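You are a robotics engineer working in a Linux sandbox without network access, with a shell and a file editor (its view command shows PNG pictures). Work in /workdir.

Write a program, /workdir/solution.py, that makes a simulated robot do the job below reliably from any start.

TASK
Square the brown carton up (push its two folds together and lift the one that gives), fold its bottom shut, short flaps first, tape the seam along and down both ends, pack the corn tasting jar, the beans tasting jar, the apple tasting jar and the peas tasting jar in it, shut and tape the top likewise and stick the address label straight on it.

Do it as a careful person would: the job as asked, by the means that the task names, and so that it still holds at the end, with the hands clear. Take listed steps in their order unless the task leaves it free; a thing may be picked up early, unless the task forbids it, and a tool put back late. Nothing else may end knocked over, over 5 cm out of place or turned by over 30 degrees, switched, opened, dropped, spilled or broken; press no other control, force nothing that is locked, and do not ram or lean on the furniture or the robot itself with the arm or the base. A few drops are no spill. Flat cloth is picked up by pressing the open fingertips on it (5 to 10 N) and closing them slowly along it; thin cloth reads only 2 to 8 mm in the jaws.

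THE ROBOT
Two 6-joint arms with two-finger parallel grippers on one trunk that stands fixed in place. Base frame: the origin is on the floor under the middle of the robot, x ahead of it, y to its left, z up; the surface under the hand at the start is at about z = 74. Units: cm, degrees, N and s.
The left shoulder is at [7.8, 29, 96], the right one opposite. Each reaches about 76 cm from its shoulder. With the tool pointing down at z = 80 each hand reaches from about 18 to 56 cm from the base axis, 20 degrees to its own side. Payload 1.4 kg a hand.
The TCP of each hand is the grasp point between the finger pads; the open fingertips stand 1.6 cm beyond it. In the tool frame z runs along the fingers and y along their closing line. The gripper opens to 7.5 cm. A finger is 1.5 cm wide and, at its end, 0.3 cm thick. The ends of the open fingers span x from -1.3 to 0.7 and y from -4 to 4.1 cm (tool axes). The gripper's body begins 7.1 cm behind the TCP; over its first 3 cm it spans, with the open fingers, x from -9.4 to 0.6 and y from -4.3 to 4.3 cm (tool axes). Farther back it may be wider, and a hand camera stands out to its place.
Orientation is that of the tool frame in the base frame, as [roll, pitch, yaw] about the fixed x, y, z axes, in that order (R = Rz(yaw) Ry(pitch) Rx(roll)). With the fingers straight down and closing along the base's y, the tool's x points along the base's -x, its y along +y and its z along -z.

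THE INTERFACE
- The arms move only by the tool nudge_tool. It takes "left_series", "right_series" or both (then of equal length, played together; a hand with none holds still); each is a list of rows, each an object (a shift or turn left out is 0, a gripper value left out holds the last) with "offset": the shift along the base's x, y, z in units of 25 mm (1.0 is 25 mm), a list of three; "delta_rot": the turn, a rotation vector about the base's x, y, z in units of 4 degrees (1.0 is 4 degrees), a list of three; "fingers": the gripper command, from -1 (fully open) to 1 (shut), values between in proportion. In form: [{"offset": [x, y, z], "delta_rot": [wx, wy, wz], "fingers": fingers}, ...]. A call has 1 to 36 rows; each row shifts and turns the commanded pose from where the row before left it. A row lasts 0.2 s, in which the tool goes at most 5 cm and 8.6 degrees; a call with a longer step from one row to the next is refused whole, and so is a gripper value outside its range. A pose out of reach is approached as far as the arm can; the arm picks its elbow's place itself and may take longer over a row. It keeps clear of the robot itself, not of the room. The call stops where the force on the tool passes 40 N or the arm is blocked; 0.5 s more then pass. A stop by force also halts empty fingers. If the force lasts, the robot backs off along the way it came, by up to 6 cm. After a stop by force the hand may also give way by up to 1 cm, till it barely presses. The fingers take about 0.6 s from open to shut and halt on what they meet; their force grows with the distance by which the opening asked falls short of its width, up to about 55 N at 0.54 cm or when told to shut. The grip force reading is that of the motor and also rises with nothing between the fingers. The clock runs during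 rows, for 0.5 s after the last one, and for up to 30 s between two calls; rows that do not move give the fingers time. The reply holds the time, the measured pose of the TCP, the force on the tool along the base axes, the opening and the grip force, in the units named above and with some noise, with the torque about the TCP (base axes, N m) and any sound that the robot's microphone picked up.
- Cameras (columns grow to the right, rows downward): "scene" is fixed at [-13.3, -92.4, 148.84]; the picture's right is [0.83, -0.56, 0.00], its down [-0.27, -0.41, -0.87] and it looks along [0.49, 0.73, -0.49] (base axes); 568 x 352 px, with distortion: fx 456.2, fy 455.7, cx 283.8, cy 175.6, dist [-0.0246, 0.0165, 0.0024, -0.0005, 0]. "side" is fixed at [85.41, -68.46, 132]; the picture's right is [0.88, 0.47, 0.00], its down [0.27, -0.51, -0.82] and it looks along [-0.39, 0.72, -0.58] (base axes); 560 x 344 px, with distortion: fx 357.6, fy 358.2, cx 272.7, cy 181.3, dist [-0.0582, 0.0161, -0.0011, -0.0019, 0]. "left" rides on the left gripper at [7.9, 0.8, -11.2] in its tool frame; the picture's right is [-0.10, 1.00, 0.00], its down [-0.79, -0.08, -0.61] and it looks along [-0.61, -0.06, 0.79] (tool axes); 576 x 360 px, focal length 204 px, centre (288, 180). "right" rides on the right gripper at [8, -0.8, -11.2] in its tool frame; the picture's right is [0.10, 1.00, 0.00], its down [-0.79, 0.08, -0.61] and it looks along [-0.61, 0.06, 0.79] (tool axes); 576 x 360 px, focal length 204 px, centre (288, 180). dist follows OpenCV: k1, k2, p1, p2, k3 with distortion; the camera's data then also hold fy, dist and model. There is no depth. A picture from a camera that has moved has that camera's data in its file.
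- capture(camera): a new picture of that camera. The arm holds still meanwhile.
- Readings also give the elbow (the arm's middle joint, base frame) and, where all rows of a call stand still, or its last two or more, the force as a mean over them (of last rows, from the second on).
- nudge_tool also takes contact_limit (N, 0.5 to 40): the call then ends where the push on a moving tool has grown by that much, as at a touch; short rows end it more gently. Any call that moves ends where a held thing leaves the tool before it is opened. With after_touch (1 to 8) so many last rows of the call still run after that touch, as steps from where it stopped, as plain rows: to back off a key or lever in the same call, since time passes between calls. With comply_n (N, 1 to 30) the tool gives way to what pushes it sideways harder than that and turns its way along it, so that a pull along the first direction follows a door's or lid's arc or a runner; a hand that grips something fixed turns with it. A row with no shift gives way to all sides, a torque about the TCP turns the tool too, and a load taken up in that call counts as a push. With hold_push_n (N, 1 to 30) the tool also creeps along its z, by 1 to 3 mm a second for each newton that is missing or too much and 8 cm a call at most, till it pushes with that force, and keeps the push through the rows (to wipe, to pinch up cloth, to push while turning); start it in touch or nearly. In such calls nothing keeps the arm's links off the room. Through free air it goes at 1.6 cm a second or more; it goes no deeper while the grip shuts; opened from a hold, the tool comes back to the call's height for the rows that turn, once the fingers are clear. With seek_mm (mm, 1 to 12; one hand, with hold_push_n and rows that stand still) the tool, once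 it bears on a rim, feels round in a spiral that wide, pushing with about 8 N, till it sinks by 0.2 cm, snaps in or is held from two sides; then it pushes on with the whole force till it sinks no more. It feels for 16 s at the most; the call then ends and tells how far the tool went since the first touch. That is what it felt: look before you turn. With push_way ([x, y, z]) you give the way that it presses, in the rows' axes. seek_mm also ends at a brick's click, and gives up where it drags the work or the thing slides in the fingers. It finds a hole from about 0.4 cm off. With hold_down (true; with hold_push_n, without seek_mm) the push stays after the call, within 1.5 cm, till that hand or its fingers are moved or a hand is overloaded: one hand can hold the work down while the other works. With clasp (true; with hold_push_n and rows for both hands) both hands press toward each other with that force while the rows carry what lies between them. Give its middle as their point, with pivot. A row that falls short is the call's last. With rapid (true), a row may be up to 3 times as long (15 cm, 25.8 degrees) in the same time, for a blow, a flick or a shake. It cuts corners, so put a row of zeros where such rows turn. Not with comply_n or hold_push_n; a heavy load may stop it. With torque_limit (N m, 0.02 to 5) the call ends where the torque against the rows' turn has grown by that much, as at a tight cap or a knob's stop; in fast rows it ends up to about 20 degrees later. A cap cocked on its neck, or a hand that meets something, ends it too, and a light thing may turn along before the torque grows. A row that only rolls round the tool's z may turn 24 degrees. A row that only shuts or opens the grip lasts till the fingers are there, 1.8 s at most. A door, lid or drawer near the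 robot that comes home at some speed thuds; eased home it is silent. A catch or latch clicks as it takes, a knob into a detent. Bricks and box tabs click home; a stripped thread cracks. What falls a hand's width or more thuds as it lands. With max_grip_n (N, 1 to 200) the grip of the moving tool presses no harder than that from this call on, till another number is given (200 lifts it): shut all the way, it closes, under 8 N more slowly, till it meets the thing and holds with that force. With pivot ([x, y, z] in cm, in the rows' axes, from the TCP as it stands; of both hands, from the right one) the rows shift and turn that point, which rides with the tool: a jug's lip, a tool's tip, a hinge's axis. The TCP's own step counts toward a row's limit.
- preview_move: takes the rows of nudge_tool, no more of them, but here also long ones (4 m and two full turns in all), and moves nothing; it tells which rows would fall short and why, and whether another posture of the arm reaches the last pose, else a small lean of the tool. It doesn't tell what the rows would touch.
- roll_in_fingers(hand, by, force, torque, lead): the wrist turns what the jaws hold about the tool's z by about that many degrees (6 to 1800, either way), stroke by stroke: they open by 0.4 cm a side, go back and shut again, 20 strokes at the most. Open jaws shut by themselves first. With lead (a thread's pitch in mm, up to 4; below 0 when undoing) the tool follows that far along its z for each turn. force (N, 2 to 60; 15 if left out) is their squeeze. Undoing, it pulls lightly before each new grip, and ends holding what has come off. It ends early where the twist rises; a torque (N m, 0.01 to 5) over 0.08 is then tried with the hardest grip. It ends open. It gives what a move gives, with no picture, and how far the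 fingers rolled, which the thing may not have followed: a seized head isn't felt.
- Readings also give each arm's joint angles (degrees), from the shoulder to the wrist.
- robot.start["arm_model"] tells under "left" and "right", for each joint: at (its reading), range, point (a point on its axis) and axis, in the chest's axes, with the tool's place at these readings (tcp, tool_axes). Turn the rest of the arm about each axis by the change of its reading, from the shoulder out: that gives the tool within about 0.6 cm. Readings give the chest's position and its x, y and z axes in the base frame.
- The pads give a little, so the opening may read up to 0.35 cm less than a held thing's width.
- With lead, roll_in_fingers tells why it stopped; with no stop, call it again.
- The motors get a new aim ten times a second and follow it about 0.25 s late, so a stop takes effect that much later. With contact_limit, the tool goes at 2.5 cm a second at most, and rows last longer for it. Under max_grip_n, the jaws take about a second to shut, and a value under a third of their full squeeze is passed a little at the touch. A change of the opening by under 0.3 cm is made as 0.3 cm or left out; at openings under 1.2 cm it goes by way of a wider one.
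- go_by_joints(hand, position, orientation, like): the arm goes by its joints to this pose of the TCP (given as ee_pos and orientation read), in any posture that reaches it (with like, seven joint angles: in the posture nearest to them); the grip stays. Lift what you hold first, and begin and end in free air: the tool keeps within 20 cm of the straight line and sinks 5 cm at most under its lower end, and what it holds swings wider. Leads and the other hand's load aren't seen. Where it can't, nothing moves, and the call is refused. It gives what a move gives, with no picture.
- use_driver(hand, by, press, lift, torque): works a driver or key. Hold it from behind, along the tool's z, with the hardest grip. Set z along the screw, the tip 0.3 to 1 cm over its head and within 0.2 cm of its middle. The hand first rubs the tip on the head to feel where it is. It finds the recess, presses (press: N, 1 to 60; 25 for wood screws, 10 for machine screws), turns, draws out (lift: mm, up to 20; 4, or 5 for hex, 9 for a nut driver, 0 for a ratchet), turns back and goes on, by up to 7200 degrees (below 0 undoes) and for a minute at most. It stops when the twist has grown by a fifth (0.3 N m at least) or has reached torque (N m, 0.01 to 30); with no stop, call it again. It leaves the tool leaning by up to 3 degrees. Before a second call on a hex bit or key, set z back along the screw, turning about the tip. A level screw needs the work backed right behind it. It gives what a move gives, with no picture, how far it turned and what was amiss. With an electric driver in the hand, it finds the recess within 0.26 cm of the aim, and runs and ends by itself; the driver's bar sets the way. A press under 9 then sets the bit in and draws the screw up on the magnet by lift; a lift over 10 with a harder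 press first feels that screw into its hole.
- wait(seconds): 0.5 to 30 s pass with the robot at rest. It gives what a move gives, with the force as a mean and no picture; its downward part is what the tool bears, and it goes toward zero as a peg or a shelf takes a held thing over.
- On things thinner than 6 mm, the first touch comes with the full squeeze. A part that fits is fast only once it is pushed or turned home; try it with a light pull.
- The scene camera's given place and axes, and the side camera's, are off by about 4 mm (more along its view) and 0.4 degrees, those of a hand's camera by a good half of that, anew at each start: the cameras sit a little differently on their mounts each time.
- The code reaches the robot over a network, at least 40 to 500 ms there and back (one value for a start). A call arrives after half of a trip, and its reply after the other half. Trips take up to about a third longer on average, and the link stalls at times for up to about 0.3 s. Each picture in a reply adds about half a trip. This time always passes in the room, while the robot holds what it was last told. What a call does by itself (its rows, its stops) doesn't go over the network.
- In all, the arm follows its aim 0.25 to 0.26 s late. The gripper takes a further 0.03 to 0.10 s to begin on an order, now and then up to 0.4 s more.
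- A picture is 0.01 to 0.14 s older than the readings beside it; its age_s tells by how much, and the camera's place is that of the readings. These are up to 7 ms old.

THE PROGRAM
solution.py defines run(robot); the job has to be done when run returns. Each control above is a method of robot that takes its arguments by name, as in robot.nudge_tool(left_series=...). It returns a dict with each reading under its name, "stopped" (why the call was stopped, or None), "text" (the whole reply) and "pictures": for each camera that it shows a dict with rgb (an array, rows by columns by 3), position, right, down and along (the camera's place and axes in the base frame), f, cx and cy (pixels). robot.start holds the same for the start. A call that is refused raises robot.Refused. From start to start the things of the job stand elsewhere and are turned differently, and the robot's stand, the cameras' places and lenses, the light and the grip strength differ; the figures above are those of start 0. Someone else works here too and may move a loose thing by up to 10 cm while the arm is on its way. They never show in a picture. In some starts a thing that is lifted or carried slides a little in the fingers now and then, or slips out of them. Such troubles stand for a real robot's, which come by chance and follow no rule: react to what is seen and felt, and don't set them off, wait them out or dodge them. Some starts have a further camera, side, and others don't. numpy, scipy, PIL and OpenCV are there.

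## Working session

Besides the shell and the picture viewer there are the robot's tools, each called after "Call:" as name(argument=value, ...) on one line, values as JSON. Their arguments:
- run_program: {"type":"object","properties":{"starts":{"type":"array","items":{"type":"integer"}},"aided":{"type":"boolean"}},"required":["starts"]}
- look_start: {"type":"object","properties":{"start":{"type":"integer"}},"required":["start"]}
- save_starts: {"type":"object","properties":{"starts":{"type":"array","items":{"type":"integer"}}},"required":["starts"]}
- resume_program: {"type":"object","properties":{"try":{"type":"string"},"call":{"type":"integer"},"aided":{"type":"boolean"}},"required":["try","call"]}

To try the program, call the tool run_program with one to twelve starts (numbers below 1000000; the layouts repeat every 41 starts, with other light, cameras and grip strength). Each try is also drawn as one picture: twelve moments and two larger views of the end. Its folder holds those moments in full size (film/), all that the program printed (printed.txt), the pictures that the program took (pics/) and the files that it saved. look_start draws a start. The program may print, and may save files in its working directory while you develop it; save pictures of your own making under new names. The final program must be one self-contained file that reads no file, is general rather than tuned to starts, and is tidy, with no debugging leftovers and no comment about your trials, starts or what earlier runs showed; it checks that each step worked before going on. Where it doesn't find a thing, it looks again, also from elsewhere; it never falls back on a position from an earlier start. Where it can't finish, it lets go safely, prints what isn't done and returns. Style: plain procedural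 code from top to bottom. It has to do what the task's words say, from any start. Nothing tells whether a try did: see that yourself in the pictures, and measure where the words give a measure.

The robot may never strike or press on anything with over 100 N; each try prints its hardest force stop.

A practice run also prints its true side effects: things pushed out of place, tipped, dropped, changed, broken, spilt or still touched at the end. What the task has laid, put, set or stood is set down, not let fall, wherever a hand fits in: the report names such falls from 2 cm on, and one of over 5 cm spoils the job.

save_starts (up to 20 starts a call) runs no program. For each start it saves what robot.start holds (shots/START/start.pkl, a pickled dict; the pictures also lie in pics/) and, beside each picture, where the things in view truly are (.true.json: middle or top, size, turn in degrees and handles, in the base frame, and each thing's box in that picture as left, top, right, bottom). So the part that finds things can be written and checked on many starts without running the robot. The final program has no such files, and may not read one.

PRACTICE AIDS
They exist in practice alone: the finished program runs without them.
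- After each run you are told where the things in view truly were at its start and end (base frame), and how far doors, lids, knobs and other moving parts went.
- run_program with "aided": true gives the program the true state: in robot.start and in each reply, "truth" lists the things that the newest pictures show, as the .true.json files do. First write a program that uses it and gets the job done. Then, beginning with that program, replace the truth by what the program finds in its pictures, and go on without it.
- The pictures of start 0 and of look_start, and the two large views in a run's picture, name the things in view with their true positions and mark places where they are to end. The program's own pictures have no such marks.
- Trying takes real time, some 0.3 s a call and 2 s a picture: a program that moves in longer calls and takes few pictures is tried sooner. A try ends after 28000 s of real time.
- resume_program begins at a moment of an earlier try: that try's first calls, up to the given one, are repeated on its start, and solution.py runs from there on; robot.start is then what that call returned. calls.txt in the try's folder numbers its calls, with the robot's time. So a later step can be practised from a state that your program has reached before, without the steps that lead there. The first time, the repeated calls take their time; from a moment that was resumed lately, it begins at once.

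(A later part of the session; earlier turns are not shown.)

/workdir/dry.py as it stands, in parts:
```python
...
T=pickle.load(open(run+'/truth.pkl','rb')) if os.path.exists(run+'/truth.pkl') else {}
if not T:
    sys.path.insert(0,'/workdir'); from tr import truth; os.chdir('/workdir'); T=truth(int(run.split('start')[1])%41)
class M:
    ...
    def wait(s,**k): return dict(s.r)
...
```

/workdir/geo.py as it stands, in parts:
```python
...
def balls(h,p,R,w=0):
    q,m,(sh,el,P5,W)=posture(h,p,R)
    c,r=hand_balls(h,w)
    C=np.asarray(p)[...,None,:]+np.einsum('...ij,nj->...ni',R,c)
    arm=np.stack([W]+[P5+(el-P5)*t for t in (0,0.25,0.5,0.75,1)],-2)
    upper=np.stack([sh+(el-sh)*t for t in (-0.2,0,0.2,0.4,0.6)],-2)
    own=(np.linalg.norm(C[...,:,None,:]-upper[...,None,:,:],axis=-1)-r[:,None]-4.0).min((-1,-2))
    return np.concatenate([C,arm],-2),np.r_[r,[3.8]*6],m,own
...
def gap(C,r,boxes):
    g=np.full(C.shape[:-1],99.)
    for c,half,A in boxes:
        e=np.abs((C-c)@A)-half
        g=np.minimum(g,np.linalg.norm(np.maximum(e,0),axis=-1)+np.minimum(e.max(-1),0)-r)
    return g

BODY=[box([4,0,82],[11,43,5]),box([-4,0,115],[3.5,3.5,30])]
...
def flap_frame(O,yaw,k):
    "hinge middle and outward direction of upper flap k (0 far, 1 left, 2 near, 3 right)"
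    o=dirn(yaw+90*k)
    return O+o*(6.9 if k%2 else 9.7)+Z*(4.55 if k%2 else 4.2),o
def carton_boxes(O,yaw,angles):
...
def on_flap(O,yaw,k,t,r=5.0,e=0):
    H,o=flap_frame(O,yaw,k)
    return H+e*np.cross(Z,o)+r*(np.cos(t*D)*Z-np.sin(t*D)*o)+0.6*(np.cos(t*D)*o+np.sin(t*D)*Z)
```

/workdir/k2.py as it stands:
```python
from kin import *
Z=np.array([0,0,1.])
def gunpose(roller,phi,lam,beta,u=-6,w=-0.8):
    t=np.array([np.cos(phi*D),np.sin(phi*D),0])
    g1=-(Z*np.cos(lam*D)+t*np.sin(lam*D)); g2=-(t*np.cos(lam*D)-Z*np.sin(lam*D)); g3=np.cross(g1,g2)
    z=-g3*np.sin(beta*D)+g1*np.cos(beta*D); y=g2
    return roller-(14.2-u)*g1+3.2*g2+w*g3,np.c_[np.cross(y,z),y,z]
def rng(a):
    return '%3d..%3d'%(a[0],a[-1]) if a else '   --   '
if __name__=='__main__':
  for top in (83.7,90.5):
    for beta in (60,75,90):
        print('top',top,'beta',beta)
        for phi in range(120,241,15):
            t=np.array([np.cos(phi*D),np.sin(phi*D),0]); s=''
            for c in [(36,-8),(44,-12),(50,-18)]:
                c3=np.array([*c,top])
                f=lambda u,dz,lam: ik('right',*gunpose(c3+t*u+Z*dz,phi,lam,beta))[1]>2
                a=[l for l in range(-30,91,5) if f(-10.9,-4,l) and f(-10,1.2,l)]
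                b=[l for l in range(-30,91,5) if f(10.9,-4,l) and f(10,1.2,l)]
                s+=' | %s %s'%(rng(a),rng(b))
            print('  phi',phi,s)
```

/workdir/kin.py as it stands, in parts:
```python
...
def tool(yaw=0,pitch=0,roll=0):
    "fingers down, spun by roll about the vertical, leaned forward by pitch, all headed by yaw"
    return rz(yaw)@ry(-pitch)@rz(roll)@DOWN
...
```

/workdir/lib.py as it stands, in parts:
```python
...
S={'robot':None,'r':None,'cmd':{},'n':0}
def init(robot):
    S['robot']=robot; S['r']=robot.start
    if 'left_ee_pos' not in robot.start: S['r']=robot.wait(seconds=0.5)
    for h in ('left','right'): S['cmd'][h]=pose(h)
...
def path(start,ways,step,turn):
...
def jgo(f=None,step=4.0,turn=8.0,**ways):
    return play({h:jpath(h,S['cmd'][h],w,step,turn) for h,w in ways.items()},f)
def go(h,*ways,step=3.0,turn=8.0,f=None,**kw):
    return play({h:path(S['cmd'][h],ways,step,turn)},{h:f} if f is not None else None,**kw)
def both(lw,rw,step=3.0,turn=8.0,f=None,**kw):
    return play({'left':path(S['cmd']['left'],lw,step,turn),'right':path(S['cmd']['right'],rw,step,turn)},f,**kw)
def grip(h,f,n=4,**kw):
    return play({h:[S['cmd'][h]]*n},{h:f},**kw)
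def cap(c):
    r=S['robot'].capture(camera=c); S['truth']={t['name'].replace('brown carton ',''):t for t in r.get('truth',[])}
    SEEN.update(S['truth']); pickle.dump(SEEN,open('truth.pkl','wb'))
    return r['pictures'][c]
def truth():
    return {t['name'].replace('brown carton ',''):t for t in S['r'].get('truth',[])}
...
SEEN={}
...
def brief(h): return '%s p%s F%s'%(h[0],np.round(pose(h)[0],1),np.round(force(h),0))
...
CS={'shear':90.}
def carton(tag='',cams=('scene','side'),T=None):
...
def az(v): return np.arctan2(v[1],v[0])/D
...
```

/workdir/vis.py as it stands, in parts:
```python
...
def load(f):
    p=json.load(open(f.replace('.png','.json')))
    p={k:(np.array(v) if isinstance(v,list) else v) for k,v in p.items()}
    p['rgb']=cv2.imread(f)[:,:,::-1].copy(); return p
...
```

Call:
resume_program(try="025_start13", call=49, aided=true)

```text
start 13: the program ran to its end; ended at 127 s after 38 calls; force stops 0; side effects: none; picture: runs/027_start13/film.png
truly, at the start (base frame, cm): brown carton middle [32.4, 1.0, 74.2], turned -92.0 degrees; corn tasting jar middle [22.3, 36.4, 77.9], turned -96.0 degrees; brown carton inside top [28.4, 1.1, 81.1], turned -92.0 degrees; beans tasting jar middle [21.3, 27.4, 77.9], turned -96.0 degrees; apple tasting jar middle [30.9, 35.4, 77.9], turned -96.0 degrees; peas tasting jar middle [29.9, 26.5, 77.9], turned -96.0 degrees; address label middle [45.7, 21.6, 81.5], turned -101.0 degrees; brown carton left bottom flap middle [24.9, 4.0, 74.8], turned to 0.0 degrees (shut 90.0, open 0.0); brown carton left wall middle [32.5, 3.7, 74.8], turned to 2.0 degrees (shut 90.0, open 0.0); brown carton front bottom flap middle [24.4, 1.3, 74.2], turned to 0.0 degrees (shut 90.0, open 0.0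); brown carton left top flap middle [40.1, 3.4, 74.8], turned to 0.0 degrees (shut 90.0, open 0.0); brown carton back bottom flap middle [23.9, -12.2, 75.0], turned to 0.0 degrees (shut 90.0, open 0.0); brown carton back wall middle [31.9, -12.5, 75.0], turned to 178.0 degrees (shut 90.0, open 0.0); brown carton front top flap middle [40.4, 0.7, 74.2], turned to 0.0 degrees (shut 90.0, open 0.0); tasting jar board middle [26.1, 31.4, 74.4], turned -96.0 degrees; brown carton back top flap middle [39.9, -12.8, 75.0], turned to 0.0 degrees (shut 90.0, open 0.0)
truly, at the end (base frame, cm): brown carton middle [37.4, -13.6, 85.4], turned -124.0 degrees; corn tasting jar middle [22.3, 36.4, 77.9], turned -96.0 degrees; brown carton inside top [43.1, -17.4, 89.4], turned -124.0 degrees; beans tasting jar middle [21.3, 27.4, 77.9], turned -96.0 degrees; apple tasting jar middle [30.9, 35.4, 77.9], turned -96.0 degrees; peas tasting jar middle [29.9, 26.5, 77.9], turned -96.0 degrees; address label middle [45.7, 21.6, 81.5], turned -101.0 degrees; brown carton front bottom flap middle [37.1, -13.4, 93.4], turned to -5.8 degrees (shut 90.0, open 0.0); brown carton left bottom flap middle [46.1, -11.8, 92.9], turned to 17.2 degrees (shut 90.0, open 0.0); brown carton left wall middle [47.0, -11.2, 85.4], turned to 69.5 degrees (shut 90.0, open 0.0); brown carton back bottom flap middle [46.1, -25.2, 93.3], turned to -12.1 degrees (shut 90.0, open 0.0); brown carton right bottom flap middle [36.1, -27.1, 93.0], turned to 1.3 degrees (shut 90.0, open 0.0); brown carton left top flap middle [47.0, -11.2, 77.8], turned to -0.4 degrees (shut 90.0, open 0.0); brown carton front top flap middle [37.4, -13.6, 77.4], turned to 0.5 degrees (shut 90.0, open 0.0); brown carton back wall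 middle [45.5, -24.8, 85.4], turned to 110.5 degrees (shut 90.0, open 0.0); brown carton right wall middle [36.0, -27.1, 85.4], turned to 69.5 degrees (shut 90.0, open 0.0)
truly, parts that move: brown carton left bottom flap turns from 90 (shut) to 0 (open) degrees: 0 at the start, 0 to 37.5 on the way, 17.2 at the end; brown carton left wall turns from 90 (shut) to 0 (open) degrees: 2 at the start, 2 to 86.6 on the way, 69.5 at the end; brown carton front bottom flap turns from 90 (shut) to 0 (open) degrees: 0 at the start, -17.6 to 0 on the way, -5.8 at the end; brown carton left top flap turns from 90 (shut) to 0 (open) degrees: 0 at the start, -0.4 to 0 on the way, -0.4 at the end; brown carton back bottom flap turns from 90 (shut) to 0 (open) degrees: 0 at the start, -13.3 to 0 on the way, -12.1 at the end; brown carton back wall turns from 90 (shut) to 0 (open) degrees: 178 at the start, 93.4 to 178 on the way, 110.5 at the end; brown carton front top flap turns from 90 (shut) to 0 (open) degrees: 0 at the start, -8 to 0.5 on the way, 0.5 at the end; brown carton back top flap turns from 90 (shut) to 0 (open) degrees: 0 at the start, -0.5 to 0 on the way, -0.5 at the end
moved O [42.9 -8.5 86.7] a [-1.   -0.09 -0.01] c [ 0.03 -0.22 -0.97] sh 80 B: l0 r0 f0 b-13 T: r0 b0
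down O [ 43.9 -10.9  85.7] a [-1.   -0.09 -0.01] c [ 0.01 -0.04 -1.  ] sh 87 B: l0 r0 f0 b-4 T: r0 b0
free O [ 43.8 -10.8  85.4] a [-0.99 -0.12 -0.  ] c [ 0.  0. -1.] sh 83 B: l0 r0 f0 b-12 T: b0
  NOTE 84.1 ['left hand out of reach, approached as far as the arm can: row 7 (row 7: the arm would meet the other arm; short by 0.5 cm and 0.0 degrees)']
at O [ 43.8 -10.8  85.4] a [-0.99 -0.12  0.  ] c [ 0. -0. -1.] sh 83 B: l0 r0 f0 b-12 T: l0 r0
l p[ 34.1 -11.   95.6] F[-2.  0.  1.] r p[53.5 -9.8 96. ] F[ 5. -0.  2.] t20 O [ 44.  -11.   85.4] a [-0.99 -0.12 -0.  ] c [ 0. -0. -1.] sh 76 B: l12 r10 f0 b-12 T: l0 r0
l p[ 36.3 -11.   93.9] F[-4. -2.  1.] r p[52.3 -9.7 95.7] F[ 4.  0. 10.] t55 O [ 44.3 -14.   85.4] a [-0.9  -0.43  0.  ] c [-0.  0. -1.] sh 54 B: l17 r6 f-8 b-12 T: l0 r0 f0
l p[ 37.4 -11.2  91.4] F[-4. -0.  2.] r p[52.4 -9.2 94.2] F[ 4.  1. 13.] t90 O [ 44.8 -14.2  85.4] a [-0.87 -0.49  0.  ] c [ 0. -0. -1.] sh 47 B: l26 r1 f-18 b-12 T: l0 r0
rel90 O [ 40.7 -16.7  85.4] a [-0.68 -0.73  0.  ] c [ 0. -0. -1.] sh 63 B: l10 r1 f-5 b-12 T: l0 f0
l p[ 38.2 -10.6  90.2] F[-2.  2. -0.] r p[50.2 -9.8 91.4] F[-2. -0. 16.] t110 O [ 41.2 -18.7  85.5] a [-0.64 -0.77  0.01] c [-0.01 -0.   -1.  ] sh 60 B: l20 r1 f-8 b-12 T: l0 f-4
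l p[ 37.3 -10.3  88.3] F[ 0. -0.  1.] r p[52.7 -8.8 91.1] F[ 1.  0. 22.] t135 O [ 43.4 -17.9  86.7] a [-0.66 -0.73  0.18] c [-0.18 -0.07 -0.98] sh 63 B: l38 r1 f-17 b-12 T: l0 f-8
rel O [ 41.5 -19.2  85.4] a [-0.56 -0.83  0.  ] c [ 0. -0. -1.] sh 70 B: l17 r1 f-6 b-12 T: l0 f0
later O [ 41.5 -19.2  85.4] a [-0.56 -0.83  0.  ] c [ 0. -0. -1.] sh 70 B: l17 r1 f-6 b-12 T: l0 f0
```

View /workdir/runs/027_start13/film.png

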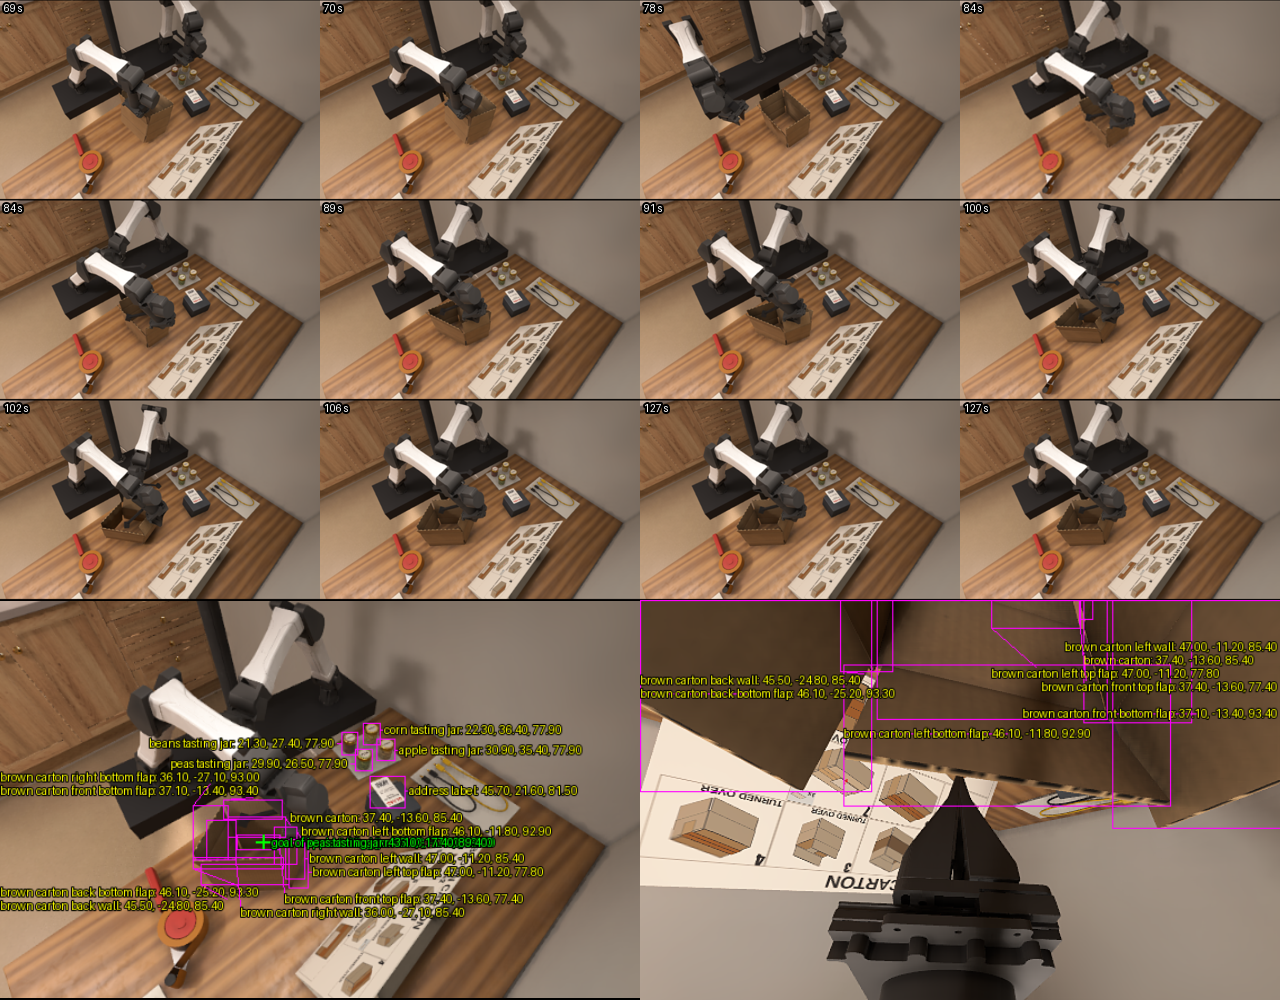

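```bash
cd /workdir && cat > tmp/q.py <<'EOF'
import sys; sys.path.insert(0,'/workdir')
from k2 import *
import geo
for top in (83.7,90.5):
    for beta in (60,90):
        print('top',top,'beta',beta)
        for phi in list(range(150,331,15)):
            t=np.array([np.cos(phi*D),np.sin(phi*D),0]); s=''
            for c in [(40,-8),(46,-12),(50,-18)]:
                c3=np.array([*c,top])
                def f(u,dz,lam):
                    p,R=gunpose(c3+t*u+Z*dz,phi,lam,beta)
                    C,r,m,own=geo.balls('right',p,R,2.2)
                    return m>2 and own>0 and geo.gap(C,r,geo.BODY).min()>0
                a=[l for l in range(-60,91,5) if f(-10.9,-4,l) and f(-10,1.2,l)]
                b=[l for l in range(-60,91,5) if f(10.9,-4,l) and f(10,1.2,l)]
                s+=' | %s %s'%(rng(a),rng(b))
            print('  phi',phi,s)
EOF
python tmp/q.py
```

```text
top 83.7 beta 60
  phi 150  |    --       --    |  60.. 65    --    |  50.. 65    --   
  phi 165  |  50.. 60    --    |  25.. 65    --    |   5.. 70 -25.. 40
  phi 180  |  -5.. 65 -35..  0 |  10.. 70 -20.. 45 |  20.. 80   0.. 55
  phi 195  |  10.. 75 -10.. 50 |  25.. 80  10.. 55 |  35.. 85  40.. 60
  phi 210  |  30.. 80    --    |  45.. 80    --    |    --       --   
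  phi 225  |    --       --    |    --       --    |    --       --   
  phi 240  |    --       --    |    --       --    |    --       --   
  phi 255  |    --       --    |    --       --    |    --       --   
  phi 270  |    --       --    |    --       --    |    --       --   
  phi 285  |    --       --    |    --       --    |    --       --   
  phi 300  |    --       --    |    --       --    |    --       --   
  phi 315  |    --       --    |    --       --    |    --       --   
  phi 330  |    --       --    |    --       --    |    --       --   
top 83.7 beta 90
  phi 150  |    --       --    |    --       --    |    --       --   
  phi 165  |    --       --    |    --       --    |  65.. 65    --   
  phi 180  |    --       --    |    --       --    |    --       --   
  phi 195  |    --       --    |    --       --    |    --       --   
  phi 210  |    --       --    |    --       --    |    --       --   
  phi 225  |    --       --    |    --       --    |    --       --   
  phi 240  |    --       --    |    --       --    |    --       --   
  phi 255  |    --       --    |    --       --    |    --       --   
  phi 270  |    --       --    |    --       --    |    --       --   
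  phi 285  |    --       --    |    --       --    |    --       --   
  phi 300  |    --       --    |    --       --    |    --       --   
  phi 315  |    --       --    |    --       --    |    --       --   
  phi 330  |    --       --    |    --       --    |    --       --   
top 90.5 beta 60
  phi 150  |  65.. 75    --    |  60.. 75  75.. 75 |  50.. 75    --   
  phi 165  |  50.. 75    --    |  25.. 75    --    |  15.. 80 -15.. 55
  phi 180  |   5.. 75 -25..  0 |  15.. 80  -5.. 55 |  25.. 85  10.. 65
  phi 195  |  20.. 80  10.. 60 |  30.. 85  30.. 60 |  45.. 85    --   
  phi 210  |  35.. 80    --    |  60.. 75    --    |    --       --   
  phi 225  |    --       --    |    --       --    |    --       --   
  phi 240  |    --       --    |    --       --    |    --       --   
  phi 255  |    --       --    |    --       --    |    --       --   
  phi 270  |    --       --    |    --       --    |    --       --   
  phi 285  |    --       --    |    --       --    |    --       --   
  phi 300  |    --       --    |    --       --    |    --       --   
  phi 315  |    --       --    |    --       --    |    --       --   
  phi 330  |    --       --    |    --       --    |    --       --   
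top 90.5 beta 90
  phi 150  |    --       --    |  65.. 65    --    |  65.. 75    --   
  phi 165  |  65.. 65    --    |  65.. 75    --    |  65.. 85    --   
  phi 180  |  65.. 70    --    |    --       --    |    --       --   
  phi 195  |    --       --    |    --       --    |    --       --   
  phi 210  |    --       --    |    --       --    |    --       --   
  phi 225  |    --       --    |    --       --    |    --       --   
  phi 240  |    --       --    |    --       --    |    --       --   
  phi 255  |    --       --    |    --       --    |    --       --   
  phi 270  |    --       --    |    --       --    |    --       --   
  phi 285  |    --       --    |    --       --    |    --       --   
  phi 300  |    --       --    |    --       --    |    --       --   
  phi 315  |    --       --    |    --       --    |    --       --   
  phi 330  |    --       --    |    --       --    |    --       --   
```

```bash
cd /workdir && cat > solution.py <<'EOF'
import sys; sys.path.insert(0,'/workdir')
from lib import *
import geo
def run(robot):
    init(robot)
    R=tool(0,0,90)
    go('right',([38,-9,96],R),step=1.5); O,a,b,c=carton('moved')
    go('right',([35,-9,93.9],R),step=0.5); O,a,b,c=carton('down')
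    grip('right',0.3,4); go('right',([35,-9,96.5],R),([35,-11,100],tool(0,20,90))); O,a,b,c=carton('free')
    yaw=az(-a); O=np.array([O[0],O[1],85.35])
    if abs(yaw-90)>30 or O[2]<84: O=np.array([42,-9,85.35]); yaw=88
    K={'left':0,'right':2}
    R={'left':tool(yaw+180,45),'right':tool(yaw,45)}
    def P(h,t,r=5.0):
        return geo.on_flap(O,yaw,K[h],t,r)-1.3*R[h][:,2],R[h]
    jgo(left=[(P('left',-25)[0]+np.array([0,6,3]),R['left'])],right=[(P('right',-25)[0]+np.array([0,-6,6]),R['right'])],f={'left':-1,'right':-1})
    both([P('left',-25)],[P('right',-25)],step=1.5); carton('at')
    def arc(t0,t1,r=5.0): both(*[[P(h,t,r) for t in np.arange(t0+5,t1+1,5.)] for h in K],step=1); print(brief('left'),brief('right'),end=' '); carton('t%d'%t1)
    for t0,t1 in ((-25,20),(20,55),(55,90)): arc(t0,t1)
    both(*[[P(h,t) for t in np.arange(85,19,-5.)] for h in K],step=1); carton('rel90')
    for t0,t1 in ((20,110),(110,125)): arc(t0,t1,4.5)
    both(*[[P(h,t,4.5) for t in np.arange(120,39,-5.)] for h in K],step=1); carton('rel')
    S['r']=robot.wait(seconds=20); carton('later')
EOF
python dry.py 025 44
```

```text
dry: (16, "RuntimeError('jreach right [ 41.54 -28.27 100.75] [ -11.09   22.16   75.94   90.87   45.71 -102.74]')")
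```

```bash
cd /workdir && sed -i "s/np.array(\[0,-6,6\])/np.array([0,-6,1])/; s/np.array(\[0,6,3\])/np.array([0,6,1])/; s/(\[35,-11,100\],tool(0,20,90)))/([35,-11,100],tool(0,20,90)),([35,-28,100],tool(0,20,90)))/" solution.py && python dry.py 025 44
```

```text
dry: ok
```

Call:
resume_program(try="025_start13", call=44, aided=true)

```text
start 13: the program ran to its end; ended at 122 s after 38 calls; force stops 0; side effects: gift back bottom is still touched; gift front bottom is still touched; gift right bottom is still touched; picture: runs/028_start13/film.png
truly, at the start (base frame, cm): brown carton middle [32.4, 1.0, 74.2], turned -92.0 degrees; corn tasting jar middle [22.3, 36.4, 77.9], turned -96.0 degrees; brown carton inside top [28.4, 1.1, 81.1], turned -92.0 degrees; beans tasting jar middle [21.3, 27.4, 77.9], turned -96.0 degrees; apple tasting jar middle [30.9, 35.4, 77.9], turned -96.0 degrees; peas tasting jar middle [29.9, 26.5, 77.9], turned -96.0 degrees; address label middle [45.7, 21.6, 81.5], turned -101.0 degrees; brown carton left bottom flap middle [24.9, 4.0, 74.8], turned to 0.0 degrees (shut 90.0, open 0.0); brown carton left wall middle [32.5, 3.7, 74.8], turned to 2.0 degrees (shut 90.0, open 0.0); brown carton front bottom flap middle [24.4, 1.3, 74.2], turned to 0.0 degrees (shut 90.0, open 0.0); brown carton left top flap middle [40.1, 3.4, 74.8], turned to 0.0 degrees (shut 90.0, open 0.0); brown carton back bottom flap middle [23.9, -12.2, 75.0], turned to 0.0 degrees (shut 90.0, open 0.0); brown carton back wall middle [31.9, -12.5, 75.0], turned to 178.0 degrees (shut 90.0, open 0.0); brown carton front top flap middle [40.4, 0.7, 74.2], turned to 0.0 degrees (shut 90.0, open 0.0); tasting jar board middle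 [26.1, 31.4, 74.4], turned -96.0 degrees; brown carton back top flap middle [39.9, -12.8, 75.0], turned to 0.0 degrees (shut 90.0, open 0.0)
truly, at the end (base frame, cm): brown carton middle [25.5, -10.0, 86.6], turned -25.0 degrees; corn tasting jar middle [22.3, 36.4, 77.9], turned -96.0 degrees; brown carton inside top [28.4, -3.3, 89.8], turned -25.0 degrees; beans tasting jar middle [21.3, 27.4, 77.9], turned -96.0 degrees; apple tasting jar middle [30.9, 35.4, 77.9], turned -96.0 degrees; peas tasting jar middle [29.9, 26.5, 77.9], turned -96.0 degrees; address label middle [45.7, 21.6, 81.5], turned -101.0 degrees; brown carton front bottom flap middle [25.4, -9.0, 94.6], turned to -0.5 degrees (shut 90.0, open 0.0); brown carton back bottom flap middle [37.8, -1.6, 93.6], turned to -12.1 degrees (shut 90.0, open 0.0); brown carton left bottom flap middle [22.8, -1.5, 93.3], turned to 1.4 degrees (shut 90.0, open 0.0); brown carton right bottom flap middle [40.1, -9.8, 94.3], turned to 0.9 degrees (shut 90.0, open 0.0); brown carton back wall middle [37.5, -3.2, 85.8], turned to 126.2 degrees (shut 90.0, open 0.0); brown carton left wall middle [22.8, -2.4, 85.7], turned to 53.8 degrees (shut 90.0, open 0.0); brown carton right wall middle [40.2, -10.8, 86.7], turned to 53.8 degrees (shut 90.0, open 0.0); brown carton front top flap middle [25.4, -11.0, 78.7], turned to -1.3 degrees (shut 90.0, open 0.0); brown carton right top flap middle [40.2, -11.8, 79.2], turned to -1.4 degrees (shut 90.0, open 0.0)
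truly, parts that move: brown carton left bottom flap turns from 90 (shut) to 0 (open) degrees: 0 at the start, 0 to 2.1 on the way, 1.4 at the end; brown carton left wall turns from 90 (shut) to 0 (open) degrees: 2 at the start, 2 to 80.1 on the way, 53.8 at the end; brown carton front bottom flap turns from 90 (shut) to 0 (open) degrees: 0 at the start, -2.3 to 0 on the way, -0.5 at the end; brown carton left top flap turns from 90 (shut) to 0 (open) degrees: 0 at the start, -0.5 to 1.3 on the way, -0.5 at the end; brown carton back bottom flap turns from 90 (shut) to 0 (open) degrees: 0 at the start, -37.2 to 0 on the way, -12.1 at the end; brown carton back wall turns from 90 (shut) to 0 (open) degrees: 178 at the start, 99.9 to 178 on the way, 126.2 at the end; brown carton front top flap turns from 90 (shut) to 0 (open) degrees: 0 at the start, -10.9 to 0 on the way, -1.3 at the end; brown carton back top flap turns from 90 (shut) to 0 (open) degrees: 0 at the start, -0.5 to 4.1 on the way, 4.1 at the end
moved O [32.6 -5.9 86.7] a [-0.02 -1.   -0.01] c [ 0.23  0.01 -0.97] sh 69 B: l0 r0 f0 b-14 T: r0 b0
down O [29.2 -5.7 85.7] a [-0.01 -1.   -0.  ] c [ 0.05  0.   -1.  ] sh 62 B: l0 r0 f0 b-4 T: r0 b0
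free O [30.7 -5.6 85.4] a [-0.04 -1.   -0.  ] c [-0.  0. -1.] sh 64 B: l0 r0 f0 b-12 T: r0
at O [30.7 -5.6 85.4] a [-0.04 -1.   -0.  ] c [ 0.  0. -1.] sh 64 B: l0 r0 f0 b-12 T: l0 r0
l p[30.9  4.2 95.5] F[ 0.  2. -0.] r p[ 30.3 -15.2  95.5] F[ 0. -3.  0.] t20 O [28.6 -5.6 85.4] a [ 0.47 -0.88  0.  ] c [-0. -0. -1.] sh 62 B: l2 r2 f0 b-12 T: l0 r0
l p[30.8  1.5 93.9] F[0. 0. 1.] r p[ 30.5 -12.8  94. ] F[ 0. -0.  1.] t55 O [31.4 -5.5 85.4] a [ 0.91 -0.42  0.  ] c [ 0.  0. -1.] sh 44 B: l2 r3 f-1 b-12 T: l0 f-1
l p[31.   0.  91.3] F[1. 2. 1.] r p[ 30.4 -11.2  91.3] F[-2. -1.  3.] t90 O [31.7 -5.7 85.4] a [ 0.96 -0.28  0.  ] c [ 0. -0. -1.] sh 33 B: l2 r2 f-1 b-10 T: f-1 b0
rel90 O [31.4 -7.2 86.1] a [ 0.85 -0.53  0.  ] c [-0.06 -0.1  -0.99] sh 60 B: l1 r1 f-1 b-12 T: r0 f-1
l p[31.1  0.7 89.8] F[-0.  1.  1.] r p[ 31.1 -10.6  91. ] F[-4. -4. 16.] t110 O [32.2 -5.  85.4] a [ 0.98 -0.22  0.  ] c [ 0.    0.01 -1.  ] sh 33 B: l1 r2 f-2 b-7 T: f-11 b3
l p[31.3  0.9 88.8] F[0. 0. 2.] r p[ 31.1 -10.4  90.4] F[-4. -5. 20.] t125 O [32.3 -4.8 85.3] a [ 0.98 -0.22 -0.  ] c [ 0.01  0.03 -1.  ] sh 31 B: l1 r2 f-2 b-7 T: l0 b4
rel O [31.5 -6.6 86.2] a [ 0.9  -0.43  0.06] c [ 0.   -0.12 -0.99] sh 54 B: l1 r1 f0 b-12 T: r-1 f-1
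later O [31.5 -6.6 86.2] a [ 0.9  -0.43  0.06] c [ 0.   -0.12 -0.99] sh 54 B: l1 r1 f0 b-12 T: r-1 f-1
```

```bash
cd /workdir && sed -n 44,62p runs/028_start13/calls.txt | cut -c1-100; sed -n 50,62p runs/027_start13/calls.txt | cut -c1-100
```

```text
44 65.9 s nudge_tool
45 66.9 s nudge_tool
46 67.0 s capture
47 67.1 s capture
48 69.3 s nudge_tool
49 69.4 s capture
50 69.6 s capture
51 71.2 s nudge_tool
52 73.8 s nudge_tool
53 73.9 s capture
54 74.0 s capture
55 77.5 s nudge_tool
56 79.1 s nudge_tool
57 79.2 s capture
58 79.4 s capture
59 81.8 s nudge_tool
60 81.9 s capture
61 82.0 s capture
62 84.1 s nudge_tool
50 70.4 s nudge_tool
51 70.5 s capture
52 70.6 s capture
53 73.7 s nudge_tool
54 73.8 s capture
55 73.9 s capture
56 75.6 s nudge_tool
57 77.8 s nudge_tool
58 77.8 s capture
59 78.0 s capture
60 82.0 s nudge_tool
61 84.1 s nudge_tool
62 84.2 s capture
```

```bash
cd /workdir && cat >> geo.py <<'EOF'
def pinch_pose(O,yaw,k,t,psi,flip,e,r=4.8):
    "TCP and axes of a hand that pinches flap k folded by t, leaning by psi along the hinge"
    H,o=flap_frame(O,yaw,k); u=np.cross(Z,o); f=np.cos(t*D)*Z-np.sin(t*D)*o
    z=-f*np.cos(psi*D)+u*np.sin(psi*D); y=np.cross(u,f)*flip
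    return H+e*u+r*f,np.c_[np.cross(y,z),y,z]
EOF
cat > tmp/f.py <<'EOF'
import sys; sys.path.insert(0,'/workdir')
from geo import *
for zc in (85.35,78.9):
 for (c,yaw) in [((44,-11),6),((48,-20),0),((42,-10),90),((47,-20),90)]:
  O=np.array([*c,zc])
  for k in (0,2):
    for h in ('left','right'):
      out=[]
      for T in (40,55,70):
        best=[]
        for psi in range(-60,61,10):
          for flip in (1,-1):
            for e in (-4,-2,0,2,4):
              s=9
              for t in (0,T/2,T):
                p,R=pinch_pose(O,yaw,k,t,psi,flip,e)
                C,r,m,own=balls(h,p,R,0.35)
                A=[0,0,0,0]; A[k]=None
                B=carton_boxes(O,yaw,A)
                s=min(s,m/5,own,gap(C,r,B+BODY).min())
                if s<-1: break
              best.append((round(float(s),1),psi,flip,e))
        out.append(max(best))
      if out[0][0]>-1: print(zc,c,yaw,k,h,out)
EOF
python tmp/f.py
```

```text
85.35 (44, -11) 6 0 left [(0.1, -60, 1, -2), (-1.0, -50, 1, 2), (-1.2, -50, 1, 4)]
85.35 (44, -11) 6 0 right [(0.3, 50, -1, 2), (-0.2, 50, -1, 4), (-0.6, 60, 1, -4)]
85.35 (44, -11) 6 2 left [(0.3, 50, -1, 2), (-0.2, 50, -1, 4), (-1.2, 60, -1, -4)]
85.35 (44, -11) 6 2 right [(-0.8, -60, -1, 0), (-1.0, 30, 1, -2), (-1.0, 30, 1, -2)]
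85.35 (48, -20) 0 2 left [(-0.7, 60, -1, -4), (-1.2, 60, -1, -4), (-1.3, 60, -1, -2)]
85.35 (42, -10) 90 0 left [(0.3, -50, 1, -2), (-1.0, -60, 1, -4), (-1.2, -50, 1, 4)]
85.35 (42, -10) 90 0 right [(1.6, -30, 1, 0), (0.8, -10, 1, 2), (-1.2, -50, 1, 4)]
85.35 (42, -10) 90 2 left [(-0.7, 60, -1, -4), (-0.8, 60, 1, -4), (-0.8, 60, 1, -4)]
85.35 (42, -10) 90 2 right [(1.6, 30, -1, 0), (0.1, 40, -1, 0), (-1.2, 60, -1, -4)]
85.35 (47, -20) 90 0 right [(1.6, -30, 1, 0), (0.8, -10, 1, 2), (-1.2, -50, 1, 4)]
85.35 (47, -20) 90 2 right [(1.6, 30, -1, 0), (0.5, 20, -1, -2), (-1.1, 0, -1, 0)]
78.9 (44, -11) 6 0 left [(0.1, -60, 1, -2), (-0.4, -50, 1, -2), (-1.2, -50, 1, 4)]
78.9 (44, -11) 6 0 right [(1.6, 30, -1, 0), (0.5, 20, -1, -2), (-0.6, 60, 1, -4)]
78.9 (44, -11) 6 2 left [(0.3, 50, -1, 2), (-0.2, 50, -1, 4), (-1.2, 60, -1, -4)]
78.9 (44, -11) 6 2 right [(0.3, -50, 1, -2), (-0.9, -60, -1, 0), (-1.0, 50, 1, 4)]
78.9 (48, -20) 0 0 right [(0.3, 50, -1, 2), (-0.2, 50, -1, 4), (-0.7, 20, 1, -2)]
78.9 (48, -20) 0 2 left [(-0.7, 60, -1, -4), (-1.2, 60, -1, -4), (-1.3, 60, -1, -2)]
78.9 (48, -20) 0 2 right [(-0.8, -60, -1, 0), (-1.0, 50, 1, 4), (-1.0, 50, 1, 4)]
78.9 (42, -10) 90 0 left [(0.3, -50, 1, -2), (-1.0, -60, 1, -4), (-1.2, -50, 1, 4)]
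78.9 (42, -10) 90 0 right [(1.6, -30, 1, 0), (1.2, 0, 1, 4), (-1.2, -10, 1, -4)]
78.9 (42, -10) 90 2 left [(0.1, 60, -1, 2), (-0.8, 60, 1, -4), (-0.8, 60, 1, -4)]
78.9 (42, -10) 90 2 right [(1.6, 30, -1, 0), (0.2, 20, -1, 0), (-1.0, -20, -1, 0)]
78.9 (47, -20) 90 0 right [(1.6, -30, 1, 0), (1.2, 0, 1, 4), (-1.2, 0, 1, -2)]
78.9 (47, -20) 90 2 right [(1.6, 30, -1, 0), (0.5, 20, -1, -2), (-1.0, -20, -1, -4)]
```

```bash
cd /workdir && cat > solution.py <<'EOF'
import sys; sys.path.insert(0,'/workdir')
from lib import *
import geo
def run(robot):
    init(robot)
    O,a,b,c=carton('free'); dry=O[2]<84 or O[2]>86
    def frame(sg):
        O,a,b,c=carton('now'); sh=CS['shear']*D
        if dry: return np.array([31,-6-9.7*sg,89.55]),np.array([0,-sg,0.]),np.array([1.,0,0])
        u=-(np.cos(sh)*a+np.sin(sh)*b); u[2]=0; u*=np.sign(u[0])/np.linalg.norm(u)
        o=np.cross(Z,u); o*=np.sign(o@a*sg)
        return np.array([*(O+9.7*a*sg)[:2],89.55]),o,u
    def pp(H,o,u,t,psi=30,r=4.8,e=0):
        f=np.cos(t*D)*Z-np.sin(t*D)*o; z=-f*np.cos(psi*D)+u*np.sin(psi*D); y=np.cross(f,u)
        return H+e*u+r*f,np.c_[np.cross(y,z),y,z]
    for sg in (-1,1):
        H,o,u=frame(sg)
        jgo(right=[pp(H,o,u,0,r=10,e=-3)],f={'right':-1}); go('right',pp(H,o,u,0),step=1.5); grip('right',1,6,max_grip_n=20); carton('pinched')
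        if sg<0:
            H=np.array([42,0,89.55]); u=np.array([1.,0,0]); o=np.array([0,1.,0]); go('right',pp(H,o,u,0),step=1,turn=3); carton('dragged')
        for t0,t1 in ((0,25),(25,50)):
            go('right',*[pp(H,o,u,t) for t in np.arange(t0+5,t1+1,5.)],step=1,turn=4); print(brief('right'),end=' '); carton('t%d'%t1)
        if sg>0: S['r']=robot.wait(seconds=20)
        go('right',*[pp(H,o,u,t) for t in np.arange(45,24,-5.)],step=1,turn=4); grip('right',0.3,4); go('right',pp(H,o,u,25,r=11,e=-3)); carton('rel')
    S['r']=robot.wait(seconds=20); carton('later')
EOF
python dry.py 028 52
```

```text
dry: ok
```

Call:
resume_program(try="028_start13", call=52, aided=true)

```text
start 13: the program crashed; ended at 74 s after 4 calls; force stops 0; side effects: none; picture: runs/029_start13/film.png
truly, at the start (base frame, cm): brown carton middle [32.4, 1.0, 74.2], turned -92.0 degrees; corn tasting jar middle [22.3, 36.4, 77.9], turned -96.0 degrees; brown carton inside top [28.4, 1.1, 81.1], turned -92.0 degrees; beans tasting jar middle [21.3, 27.4, 77.9], turned -96.0 degrees; apple tasting jar middle [30.9, 35.4, 77.9], turned -96.0 degrees; peas tasting jar middle [29.9, 26.5, 77.9], turned -96.0 degrees; address label middle [45.7, 21.6, 81.5], turned -101.0 degrees; brown carton left bottom flap middle [24.9, 4.0, 74.8], turned to 0.0 degrees (shut 90.0, open 0.0); brown carton left wall middle [32.5, 3.7, 74.8], turned to 2.0 degrees (shut 90.0, open 0.0); brown carton front bottom flap middle [24.4, 1.3, 74.2], turned to 0.0 degrees (shut 90.0, open 0.0); brown carton left top flap middle [40.1, 3.4, 74.8], turned to 0.0 degrees (shut 90.0, open 0.0); brown carton back bottom flap middle [23.9, -12.2, 75.0], turned to 0.0 degrees (shut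 90.0, open 0.0); brown carton back wall middle [31.9, -12.5, 75.0], turned to 178.0 degrees (shut 90.0, open 0.0); brown carton front top flap middle [40.4, 0.7, 74.2], turned to 0.0 degrees (shut 90.0, open 0.0); tasting jar board middle [26.1, 31.4, 74.4], turned -96.0 degrees; brown carton back top flap middle [39.9, -12.8, 75.0], turned to 0.0 degrees (shut 90.0, open 0.0)
truly, at the end (base frame, cm): brown carton middle [24.5, -2.5, 85.4], turned -92.0 degrees; corn tasting jar middle [22.3, 36.4, 77.9], turned -96.0 degrees; brown carton inside top [31.5, -2.7, 89.4], turned -92.0 degrees; beans tasting jar middle [21.3, 27.4, 77.9], turned -96.0 degrees; apple tasting jar middle [30.9, 35.4, 77.9], turned -96.0 degrees; peas tasting jar middle [29.9, 26.5, 77.9], turned -96.0 degrees; address label middle [45.7, 21.6, 81.5], turned -101.0 degrees; brown carton right bottom flap middle [30.3, -15.3, 93.0], turned to -0.0 degrees (shut 90.0, open 0.0); brown carton right wall middle [30.3, -15.3, 85.4], turned to 64.1 degrees (shut 90.0, open 0.0); brown carton left bottom flap middle [31.1, 4.0, 93.0], turned to 0.0 degrees (shut 90.0, open 0.0); brown carton back bottom flap middle [37.6, -8.8, 93.3], turned to -12.3 degrees (shut 90.0, open 0.0); brown carton left wall middle [31.1, 4.0, 85.4], turned to 64.1 degrees (shut 90.0, open 0.0); brown carton back wall middle [36.8, -8.8, 85.4], turned to 115.9 degrees (shut 90.0, open 0.0); tasting jar board middle [26.1, 31.4, 74.4], turned -96.0 degrees; brown carton right top flap middle [30.3, -15.3, 77.8], turned to -0.0 degrees (shut 90.0, open 0.0); brown carton front bottom flap middle [24.5, -2.5, 93.4], turned to 0.0 degrees (shut 90.0, open 0.0)
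truly, parts that move: brown carton left bottom flap turns from 90 (shut) to 0 (open) degrees: 0 at the start, 0 to 0 on the way, 0 at the end; brown carton left wall turns from 90 (shut) to 0 (open) degrees: 2 at the start, 2 to 68.9 on the way, 64.1 at the end; brown carton front bottom flap turns from 90 (shut) to 0 (open) degrees: 0 at the start, 0 to 0 on the way, 0 at the end; brown carton left top flap turns from 90 (shut) to 0 (open) degrees: 0 at the start, 0 to 0 on the way, 0 at the end; brown carton back bottom flap turns from 90 (shut) to 0 (open) degrees: 0 at the start, -16.2 to 0 on the way, -12.3 at the end; brown carton back wall turns from 90 (shut) to 0 (open) degrees: 178 at the start, 111.1 to 178 on the way, 115.9 at the end; brown carton front top flap turns from 90 (shut) to 0 (open) degrees: 0 at the start, 0 to 0 on the way, 0 at the end; brown carton back top flap turns from 90 (shut) to 0 (open) degrees: 0 at the start, -0.5 to 0 on the way, -0.5 at the end
free O [30.7 -5.6 85.4] a [-0.04 -1.   -0.  ] c [-0.  0. -1.] sh 64 B: l0 r0 f0 b-12 T: r0
now O [30.7 -5.6 85.4] a [-0.04 -1.   -0.  ] c [-0.  0. -1.] sh 64 B: l0 r0 f0 b-12 T: r0
Traceback (most recent call last):
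  File "solution.py", line 18, in run
    jgo(right=[pp(H,o,u,0,r=10,e=-3)],f={'right':-1}); go('right',pp(H,o,u,0),step=1.5); grip('right',1,6,max_grip_n=20); carton('pinched')
    ~~~^^^^^^^^^^^^^^^^^^^^^^^^^^^^^^^^^^^^^^^^^^^^^^
  File "/workdir/lib.py", line 63, in jgo
    return play({h:jpath(h,S['cmd'][h],w,step,turn) for h,w in ways.items()},f)
                   ~~~~~^^^^^^^^^^^^^^^^^^^^^^^^^^^
  File "/workdir/lib.py", line 55, in jpath
    if m<0: raise RuntimeError('jreach %s %s %s'%(h,p,q))
            ^^^^^^^^^^^^^^^^^^^^^^^^^^^^^^^^^^^^^^^^^^^^^
RuntimeError: jreach right [28.38  5.46 99.55] [ 63.89  36.04  53.47  91.59 119.98  92.2 ]
```

```bash
cd /workdir && python - <<'EOF'
s=open('lib.py').read()
s=s.replace("SEEN.update(S['truth']); pickle.dump(SEEN,open('truth.pkl','wb'))","SEEN.update(S['truth']); TL.append((S['r']['clock'],dict(SEEN))); pickle.dump(TL,open('truthlog.pkl','wb')); pickle.dump(SEEN,open('truth.pkl','wb'))")
s=s.replace("LOG=[]\n","LOG=[]; TL=[]\n")
s+='''
def pick(h,fn,params,boxes=(),w=0.35,skip=0):
    "the parameters whose poses keep the best margin"
    import geo
    best=None
    for a in params:
        W=fn(*a); C,r,m,own=geo.balls(h,np.array([x[0] for x in W]),np.array([x[1] for x in W]),w)
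        s=min(m.min()/5,own.min(),geo.gap(C[:,skip:],r[skip:],list(boxes)+geo.BODY).min())
        if best is None or s>best[0]: best=(s,a)
    print('pick',h,round(float(best[0]),1),best[1]); return best[1]
'''
open('lib.py','w').write(s)
s=open('dry.py').read()
s=s.replace("if not T:","if os.path.exists(run+'/truthlog.pkl'):\n    for tt,TT in pickle.load(open(run+'/truthlog.pkl','rb')):\n        if tt<=t+0.06: T=TT\nif len(sys.argv)>4: T=pickle.load(open(glob.glob('/workdir/runs/%s_*'%sys.argv[4])[0]+'/truth.pkl','rb'))\nif not T:")
open('dry.py','w').write(s)
s=open('solution.py').read()
s=s.replace("jgo(right=[pp(H,o,u,0,r=10,e=-3)],f={'right':-1}); go('right',pp(H,o,u,0),step=1.5)","jgo(right=[pp(H,o,u,0,40,r=9.5,e=-3)],f={'right':-1}); go('right',pp(H,o,u,0),step=1.5)")
s=s.replace("psi=30,","psi=35,").replace("pp(H,o,u,25,r=11,e=-3)","pp(H,o,u,25,40,r=10,e=-3)")
open('solution.py','w').write(s)
EOF
python dry.py 028 52 v 029 | tail -1
```

```text
dry: (18, "RuntimeError('jreach right [28.38  5.46 99.05] [ 67.73  37.06  55.43  92.31 129.76  97.48]')")
```

```bash
cd /workdir && python - <<'EOF'
s=open('solution.py').read()
s=s.replace("for sg in (-1,1):","for sg in (1,-1):").replace("if sg<0:\n            H=np.array([42,0,89.55]); u=np.array([1.,0,0]); o=np.array([0,1.,0])","if sg>0:\n            H=np.array([40,-21,89.55]); u=np.array([1.,0,0]); o=np.array([0,-1.,0])").replace("if sg>0: S","if sg<0: S")
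s=s.replace("np.array([31,-6-9.7*sg,89.55])","np.array([40,-11-9.7*sg,89.55])")
open('solution.py','w').write(s)
EOF
python dry.py 028 52 v 029 | tail -1;  python dry.py 028 52 v 025 | tail -1
```

```text
dry: (18, "RuntimeError('jreach right [28.38  5.46 99.05] [ 67.73  37.06  55.43  92.31 129.76  97.48]')")
dry: ok
```

Call:
resume_program(try="028_start13", call=52, aided=true)

```text
start 13: the program ran to its end; ended at 164 s after 45 calls; force stops 0; side effects: none; picture: runs/030_start13/film.png
truly, at the start (base frame, cm): brown carton middle [32.4, 1.0, 74.2], turned -92.0 degrees; corn tasting jar middle [22.3, 36.4, 77.9], turned -96.0 degrees; brown carton inside top [28.4, 1.1, 81.1], turned -92.0 degrees; beans tasting jar middle [21.3, 27.4, 77.9], turned -96.0 degrees; apple tasting jar middle [30.9, 35.4, 77.9], turned -96.0 degrees; peas tasting jar middle [29.9, 26.5, 77.9], turned -96.0 degrees; address label middle [45.7, 21.6, 81.5], turned -101.0 degrees; brown carton left bottom flap middle [24.9, 4.0, 74.8], turned to 0.0 degrees (shut 90.0, open 0.0); brown carton left wall middle [32.5, 3.7, 74.8], turned to 2.0 degrees (shut 90.0, open 0.0); brown carton front bottom flap middle [24.4, 1.3, 74.2], turned to 0.0 degrees (shut 90.0, open 0.0); brown carton left top flap middle [40.1, 3.4, 74.8], turned to 0.0 degrees (shut 90.0, open 0.0); brown carton back bottom flap middle [23.9, -12.2, 75.0], turned to 0.0 degrees (shut 90.0, open 0.0); brown carton back wall middle [31.9, -12.5, 75.0], turned to 178.0 degrees (shut 90.0, open 0.0); brown carton front top flap middle [40.4, 0.7, 74.2], turned to 0.0 degrees (shut 90.0, open 0.0); tasting jar board middle [26.1, 31.4, 74.4], turned -96.0 degrees; brown carton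 back top flap middle [39.9, -12.8, 75.0], turned to 0.0 degrees (shut 90.0, open 0.0)
truly, at the end (base frame, cm): brown carton middle [29.0, -13.2, 85.4], turned -83.0 degrees; corn tasting jar middle [22.3, 36.4, 77.9], turned -96.0 degrees; brown carton inside top [35.8, -12.4, 89.4], turned -83.0 degrees; beans tasting jar middle [21.3, 27.4, 77.9], turned -96.0 degrees; apple tasting jar middle [30.9, 35.4, 77.9], turned -96.0 degrees; peas tasting jar middle [29.9, 26.5, 77.9], turned -96.0 degrees; address label middle [45.7, 21.6, 81.5], turned -101.0 degrees; brown carton left bottom flap middle [34.7, -5.2, 92.7], turned to 24.2 degrees (shut 90.0, open 0.0); brown carton front bottom flap middle [28.9, -13.2, 93.4], turned to -1.5 degrees (shut 90.0, open 0.0); brown carton left wall middle [34.8, -3.7, 85.4], turned to 81.5 degrees (shut 90.0, open 0.0); brown carton back bottom flap middle [43.8, -13.4, 93.2], turned to -17.6 degrees (shut 90.0, open 0.0); brown carton right bottom flap middle [37.0, -21.7, 92.8], turned to 22.4 degrees (shut 90.0, open 0.0); brown carton back wall middle [42.8, -13.5, 85.4], turned to 98.5 degrees (shut 90.0, open 0.0); brown carton right wall middle [37.0, -23.0, 85.4], turned to 81.5 degrees (shut 90.0, open 0.0); brown carton left top flap middle [34.8, -3.7, 77.8], turned to -0.5 degrees (shut 90.0, open 0.0); brown carton front top flap middle [29.0, -13.2, 77.4], turned to 1.5 degrees (shut 90.0, open 0.0)
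truly, parts that move: brown carton left bottom flap turns from 90 (shut) to 0 (open) degrees: 0 at the start, -1 to 46.8 on the way, 24.2 at the end; brown carton left wall turns from 90 (shut) to 0 (open) degrees: 2 at the start, 2 to 81.5 on the way, 81.5 at the end; brown carton front bottom flap turns from 90 (shut) to 0 (open) degrees: 0 at the start, -12.1 to 0 on the way, -1.5 at the end; brown carton left top flap turns from 90 (shut) to 0 (open) degrees: 0 at the start, -0.5 to 0 on the way, -0.5 at the end; brown carton back bottom flap turns from 90 (shut) to 0 (open) degrees: 0 at the start, -22.8 to 0 on the way, -17.6 at the end; brown carton back wall turns from 90 (shut) to 0 (open) degrees: 178 at the start, 98.5 to 178 on the way, 98.5 at the end; brown carton front top flap turns from 90 (shut) to 0 (open) degrees: 0 at the start, 0 to 2.6 on the way, 1.5 at the end; brown carton back top flap turns from 90 (shut) to 0 (open) degrees: 0 at the start, -0.2 to 1.8 on the way, 1.2 at the end
free O [30.7 -5.6 85.4] a [-0.04 -1.   -0.  ] c [-0.  0. -1.] sh 64 B: l0 r0 f0 b-12 T: r0
now O [30.7 -5.6 85.4] a [-0.04 -1.   -0.  ] c [-0.  0. -1.] sh 64 B: l0 r0 f0 b-12 T: r0
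pinched O [32.5 -6.8 85.4] a [-0.08 -1.   -0.  ] c [-0.  0. -1.] sh 66 B: l0 r0 f0 b-12 T: r0 b0
dragged O [ 37.6 -12.2  85.5] a [ 0.38 -0.92 -0.  ] c [-0.01 -0.   -1.  ] sh 66 B: l0 r0 f0 b-12 T: r0 b2
r p[ 40.3 -18.9  94. ] F[ 1. -0.  1.] t25 O [ 37.8 -12.2  85.4] a [ 0.39 -0.92 -0.  ] c [-0.  0. -1.] sh 66 B: l0 r24 f0 b-12 T: r0 b1
r p[ 40.2 -17.4  92.7] F[-1. -0.  4.] t50 O [ 37.9 -12.1  85.4] a [ 0.38 -0.92 -0.  ] c [-0.  0. -1.] sh 67 B: l0 r49 f0 b-23 T: r0 b1
rel O [ 38.2 -12.1  85.4] a [ 0.33 -0.94  0.  ] c [-0. -0. -1.] sh 70 B: l0 r22 f0 b-18 T: r0 f1
now O [ 38.2 -12.1  85.4] a [ 0.33 -0.94  0.  ] c [-0. -0. -1.] sh 70 B: l0 r22 f0 b-18 T: r0 f1
pinched O [ 38.  -12.6  85.4] a [ 0.32 -0.95  0.  ] c [ 0. -0. -1.] sh 70 B: l-1 r22 f0 b-18 T: l0 f1
r p[35.3 -5.1 94.1] F[1. 1. 2.] t25 O [ 38.  -12.8  85.5] a [ 0.31 -0.95 -0.01] c [ 0.    0.01 -1.  ] sh 70 B: l22 r22 f-6 b-18 T: l0 f1
r p[35.8 -6.6 93.4] F[1. 1. 4.] t50 O [ 38.  -12.9  85.9] a [ 0.24 -0.97 -0.02] c [ 0.04  0.03 -1.  ] sh 75 B: l46 r22 f-12 b-18 T: l0 f3
rel O [ 35.9 -13.4  85.4] a [ 0.12 -0.99  0.  ] c [ 0. -0. -1.] sh 82 B: l24 r22 f-2 b-18 T: l0 f2
later O [ 35.9 -13.4  85.4] a [ 0.12 -0.99  0.  ] c [ 0. -0. -1.] sh 82 B: l24 r22 f-2 b-18 T: l0 f2
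```

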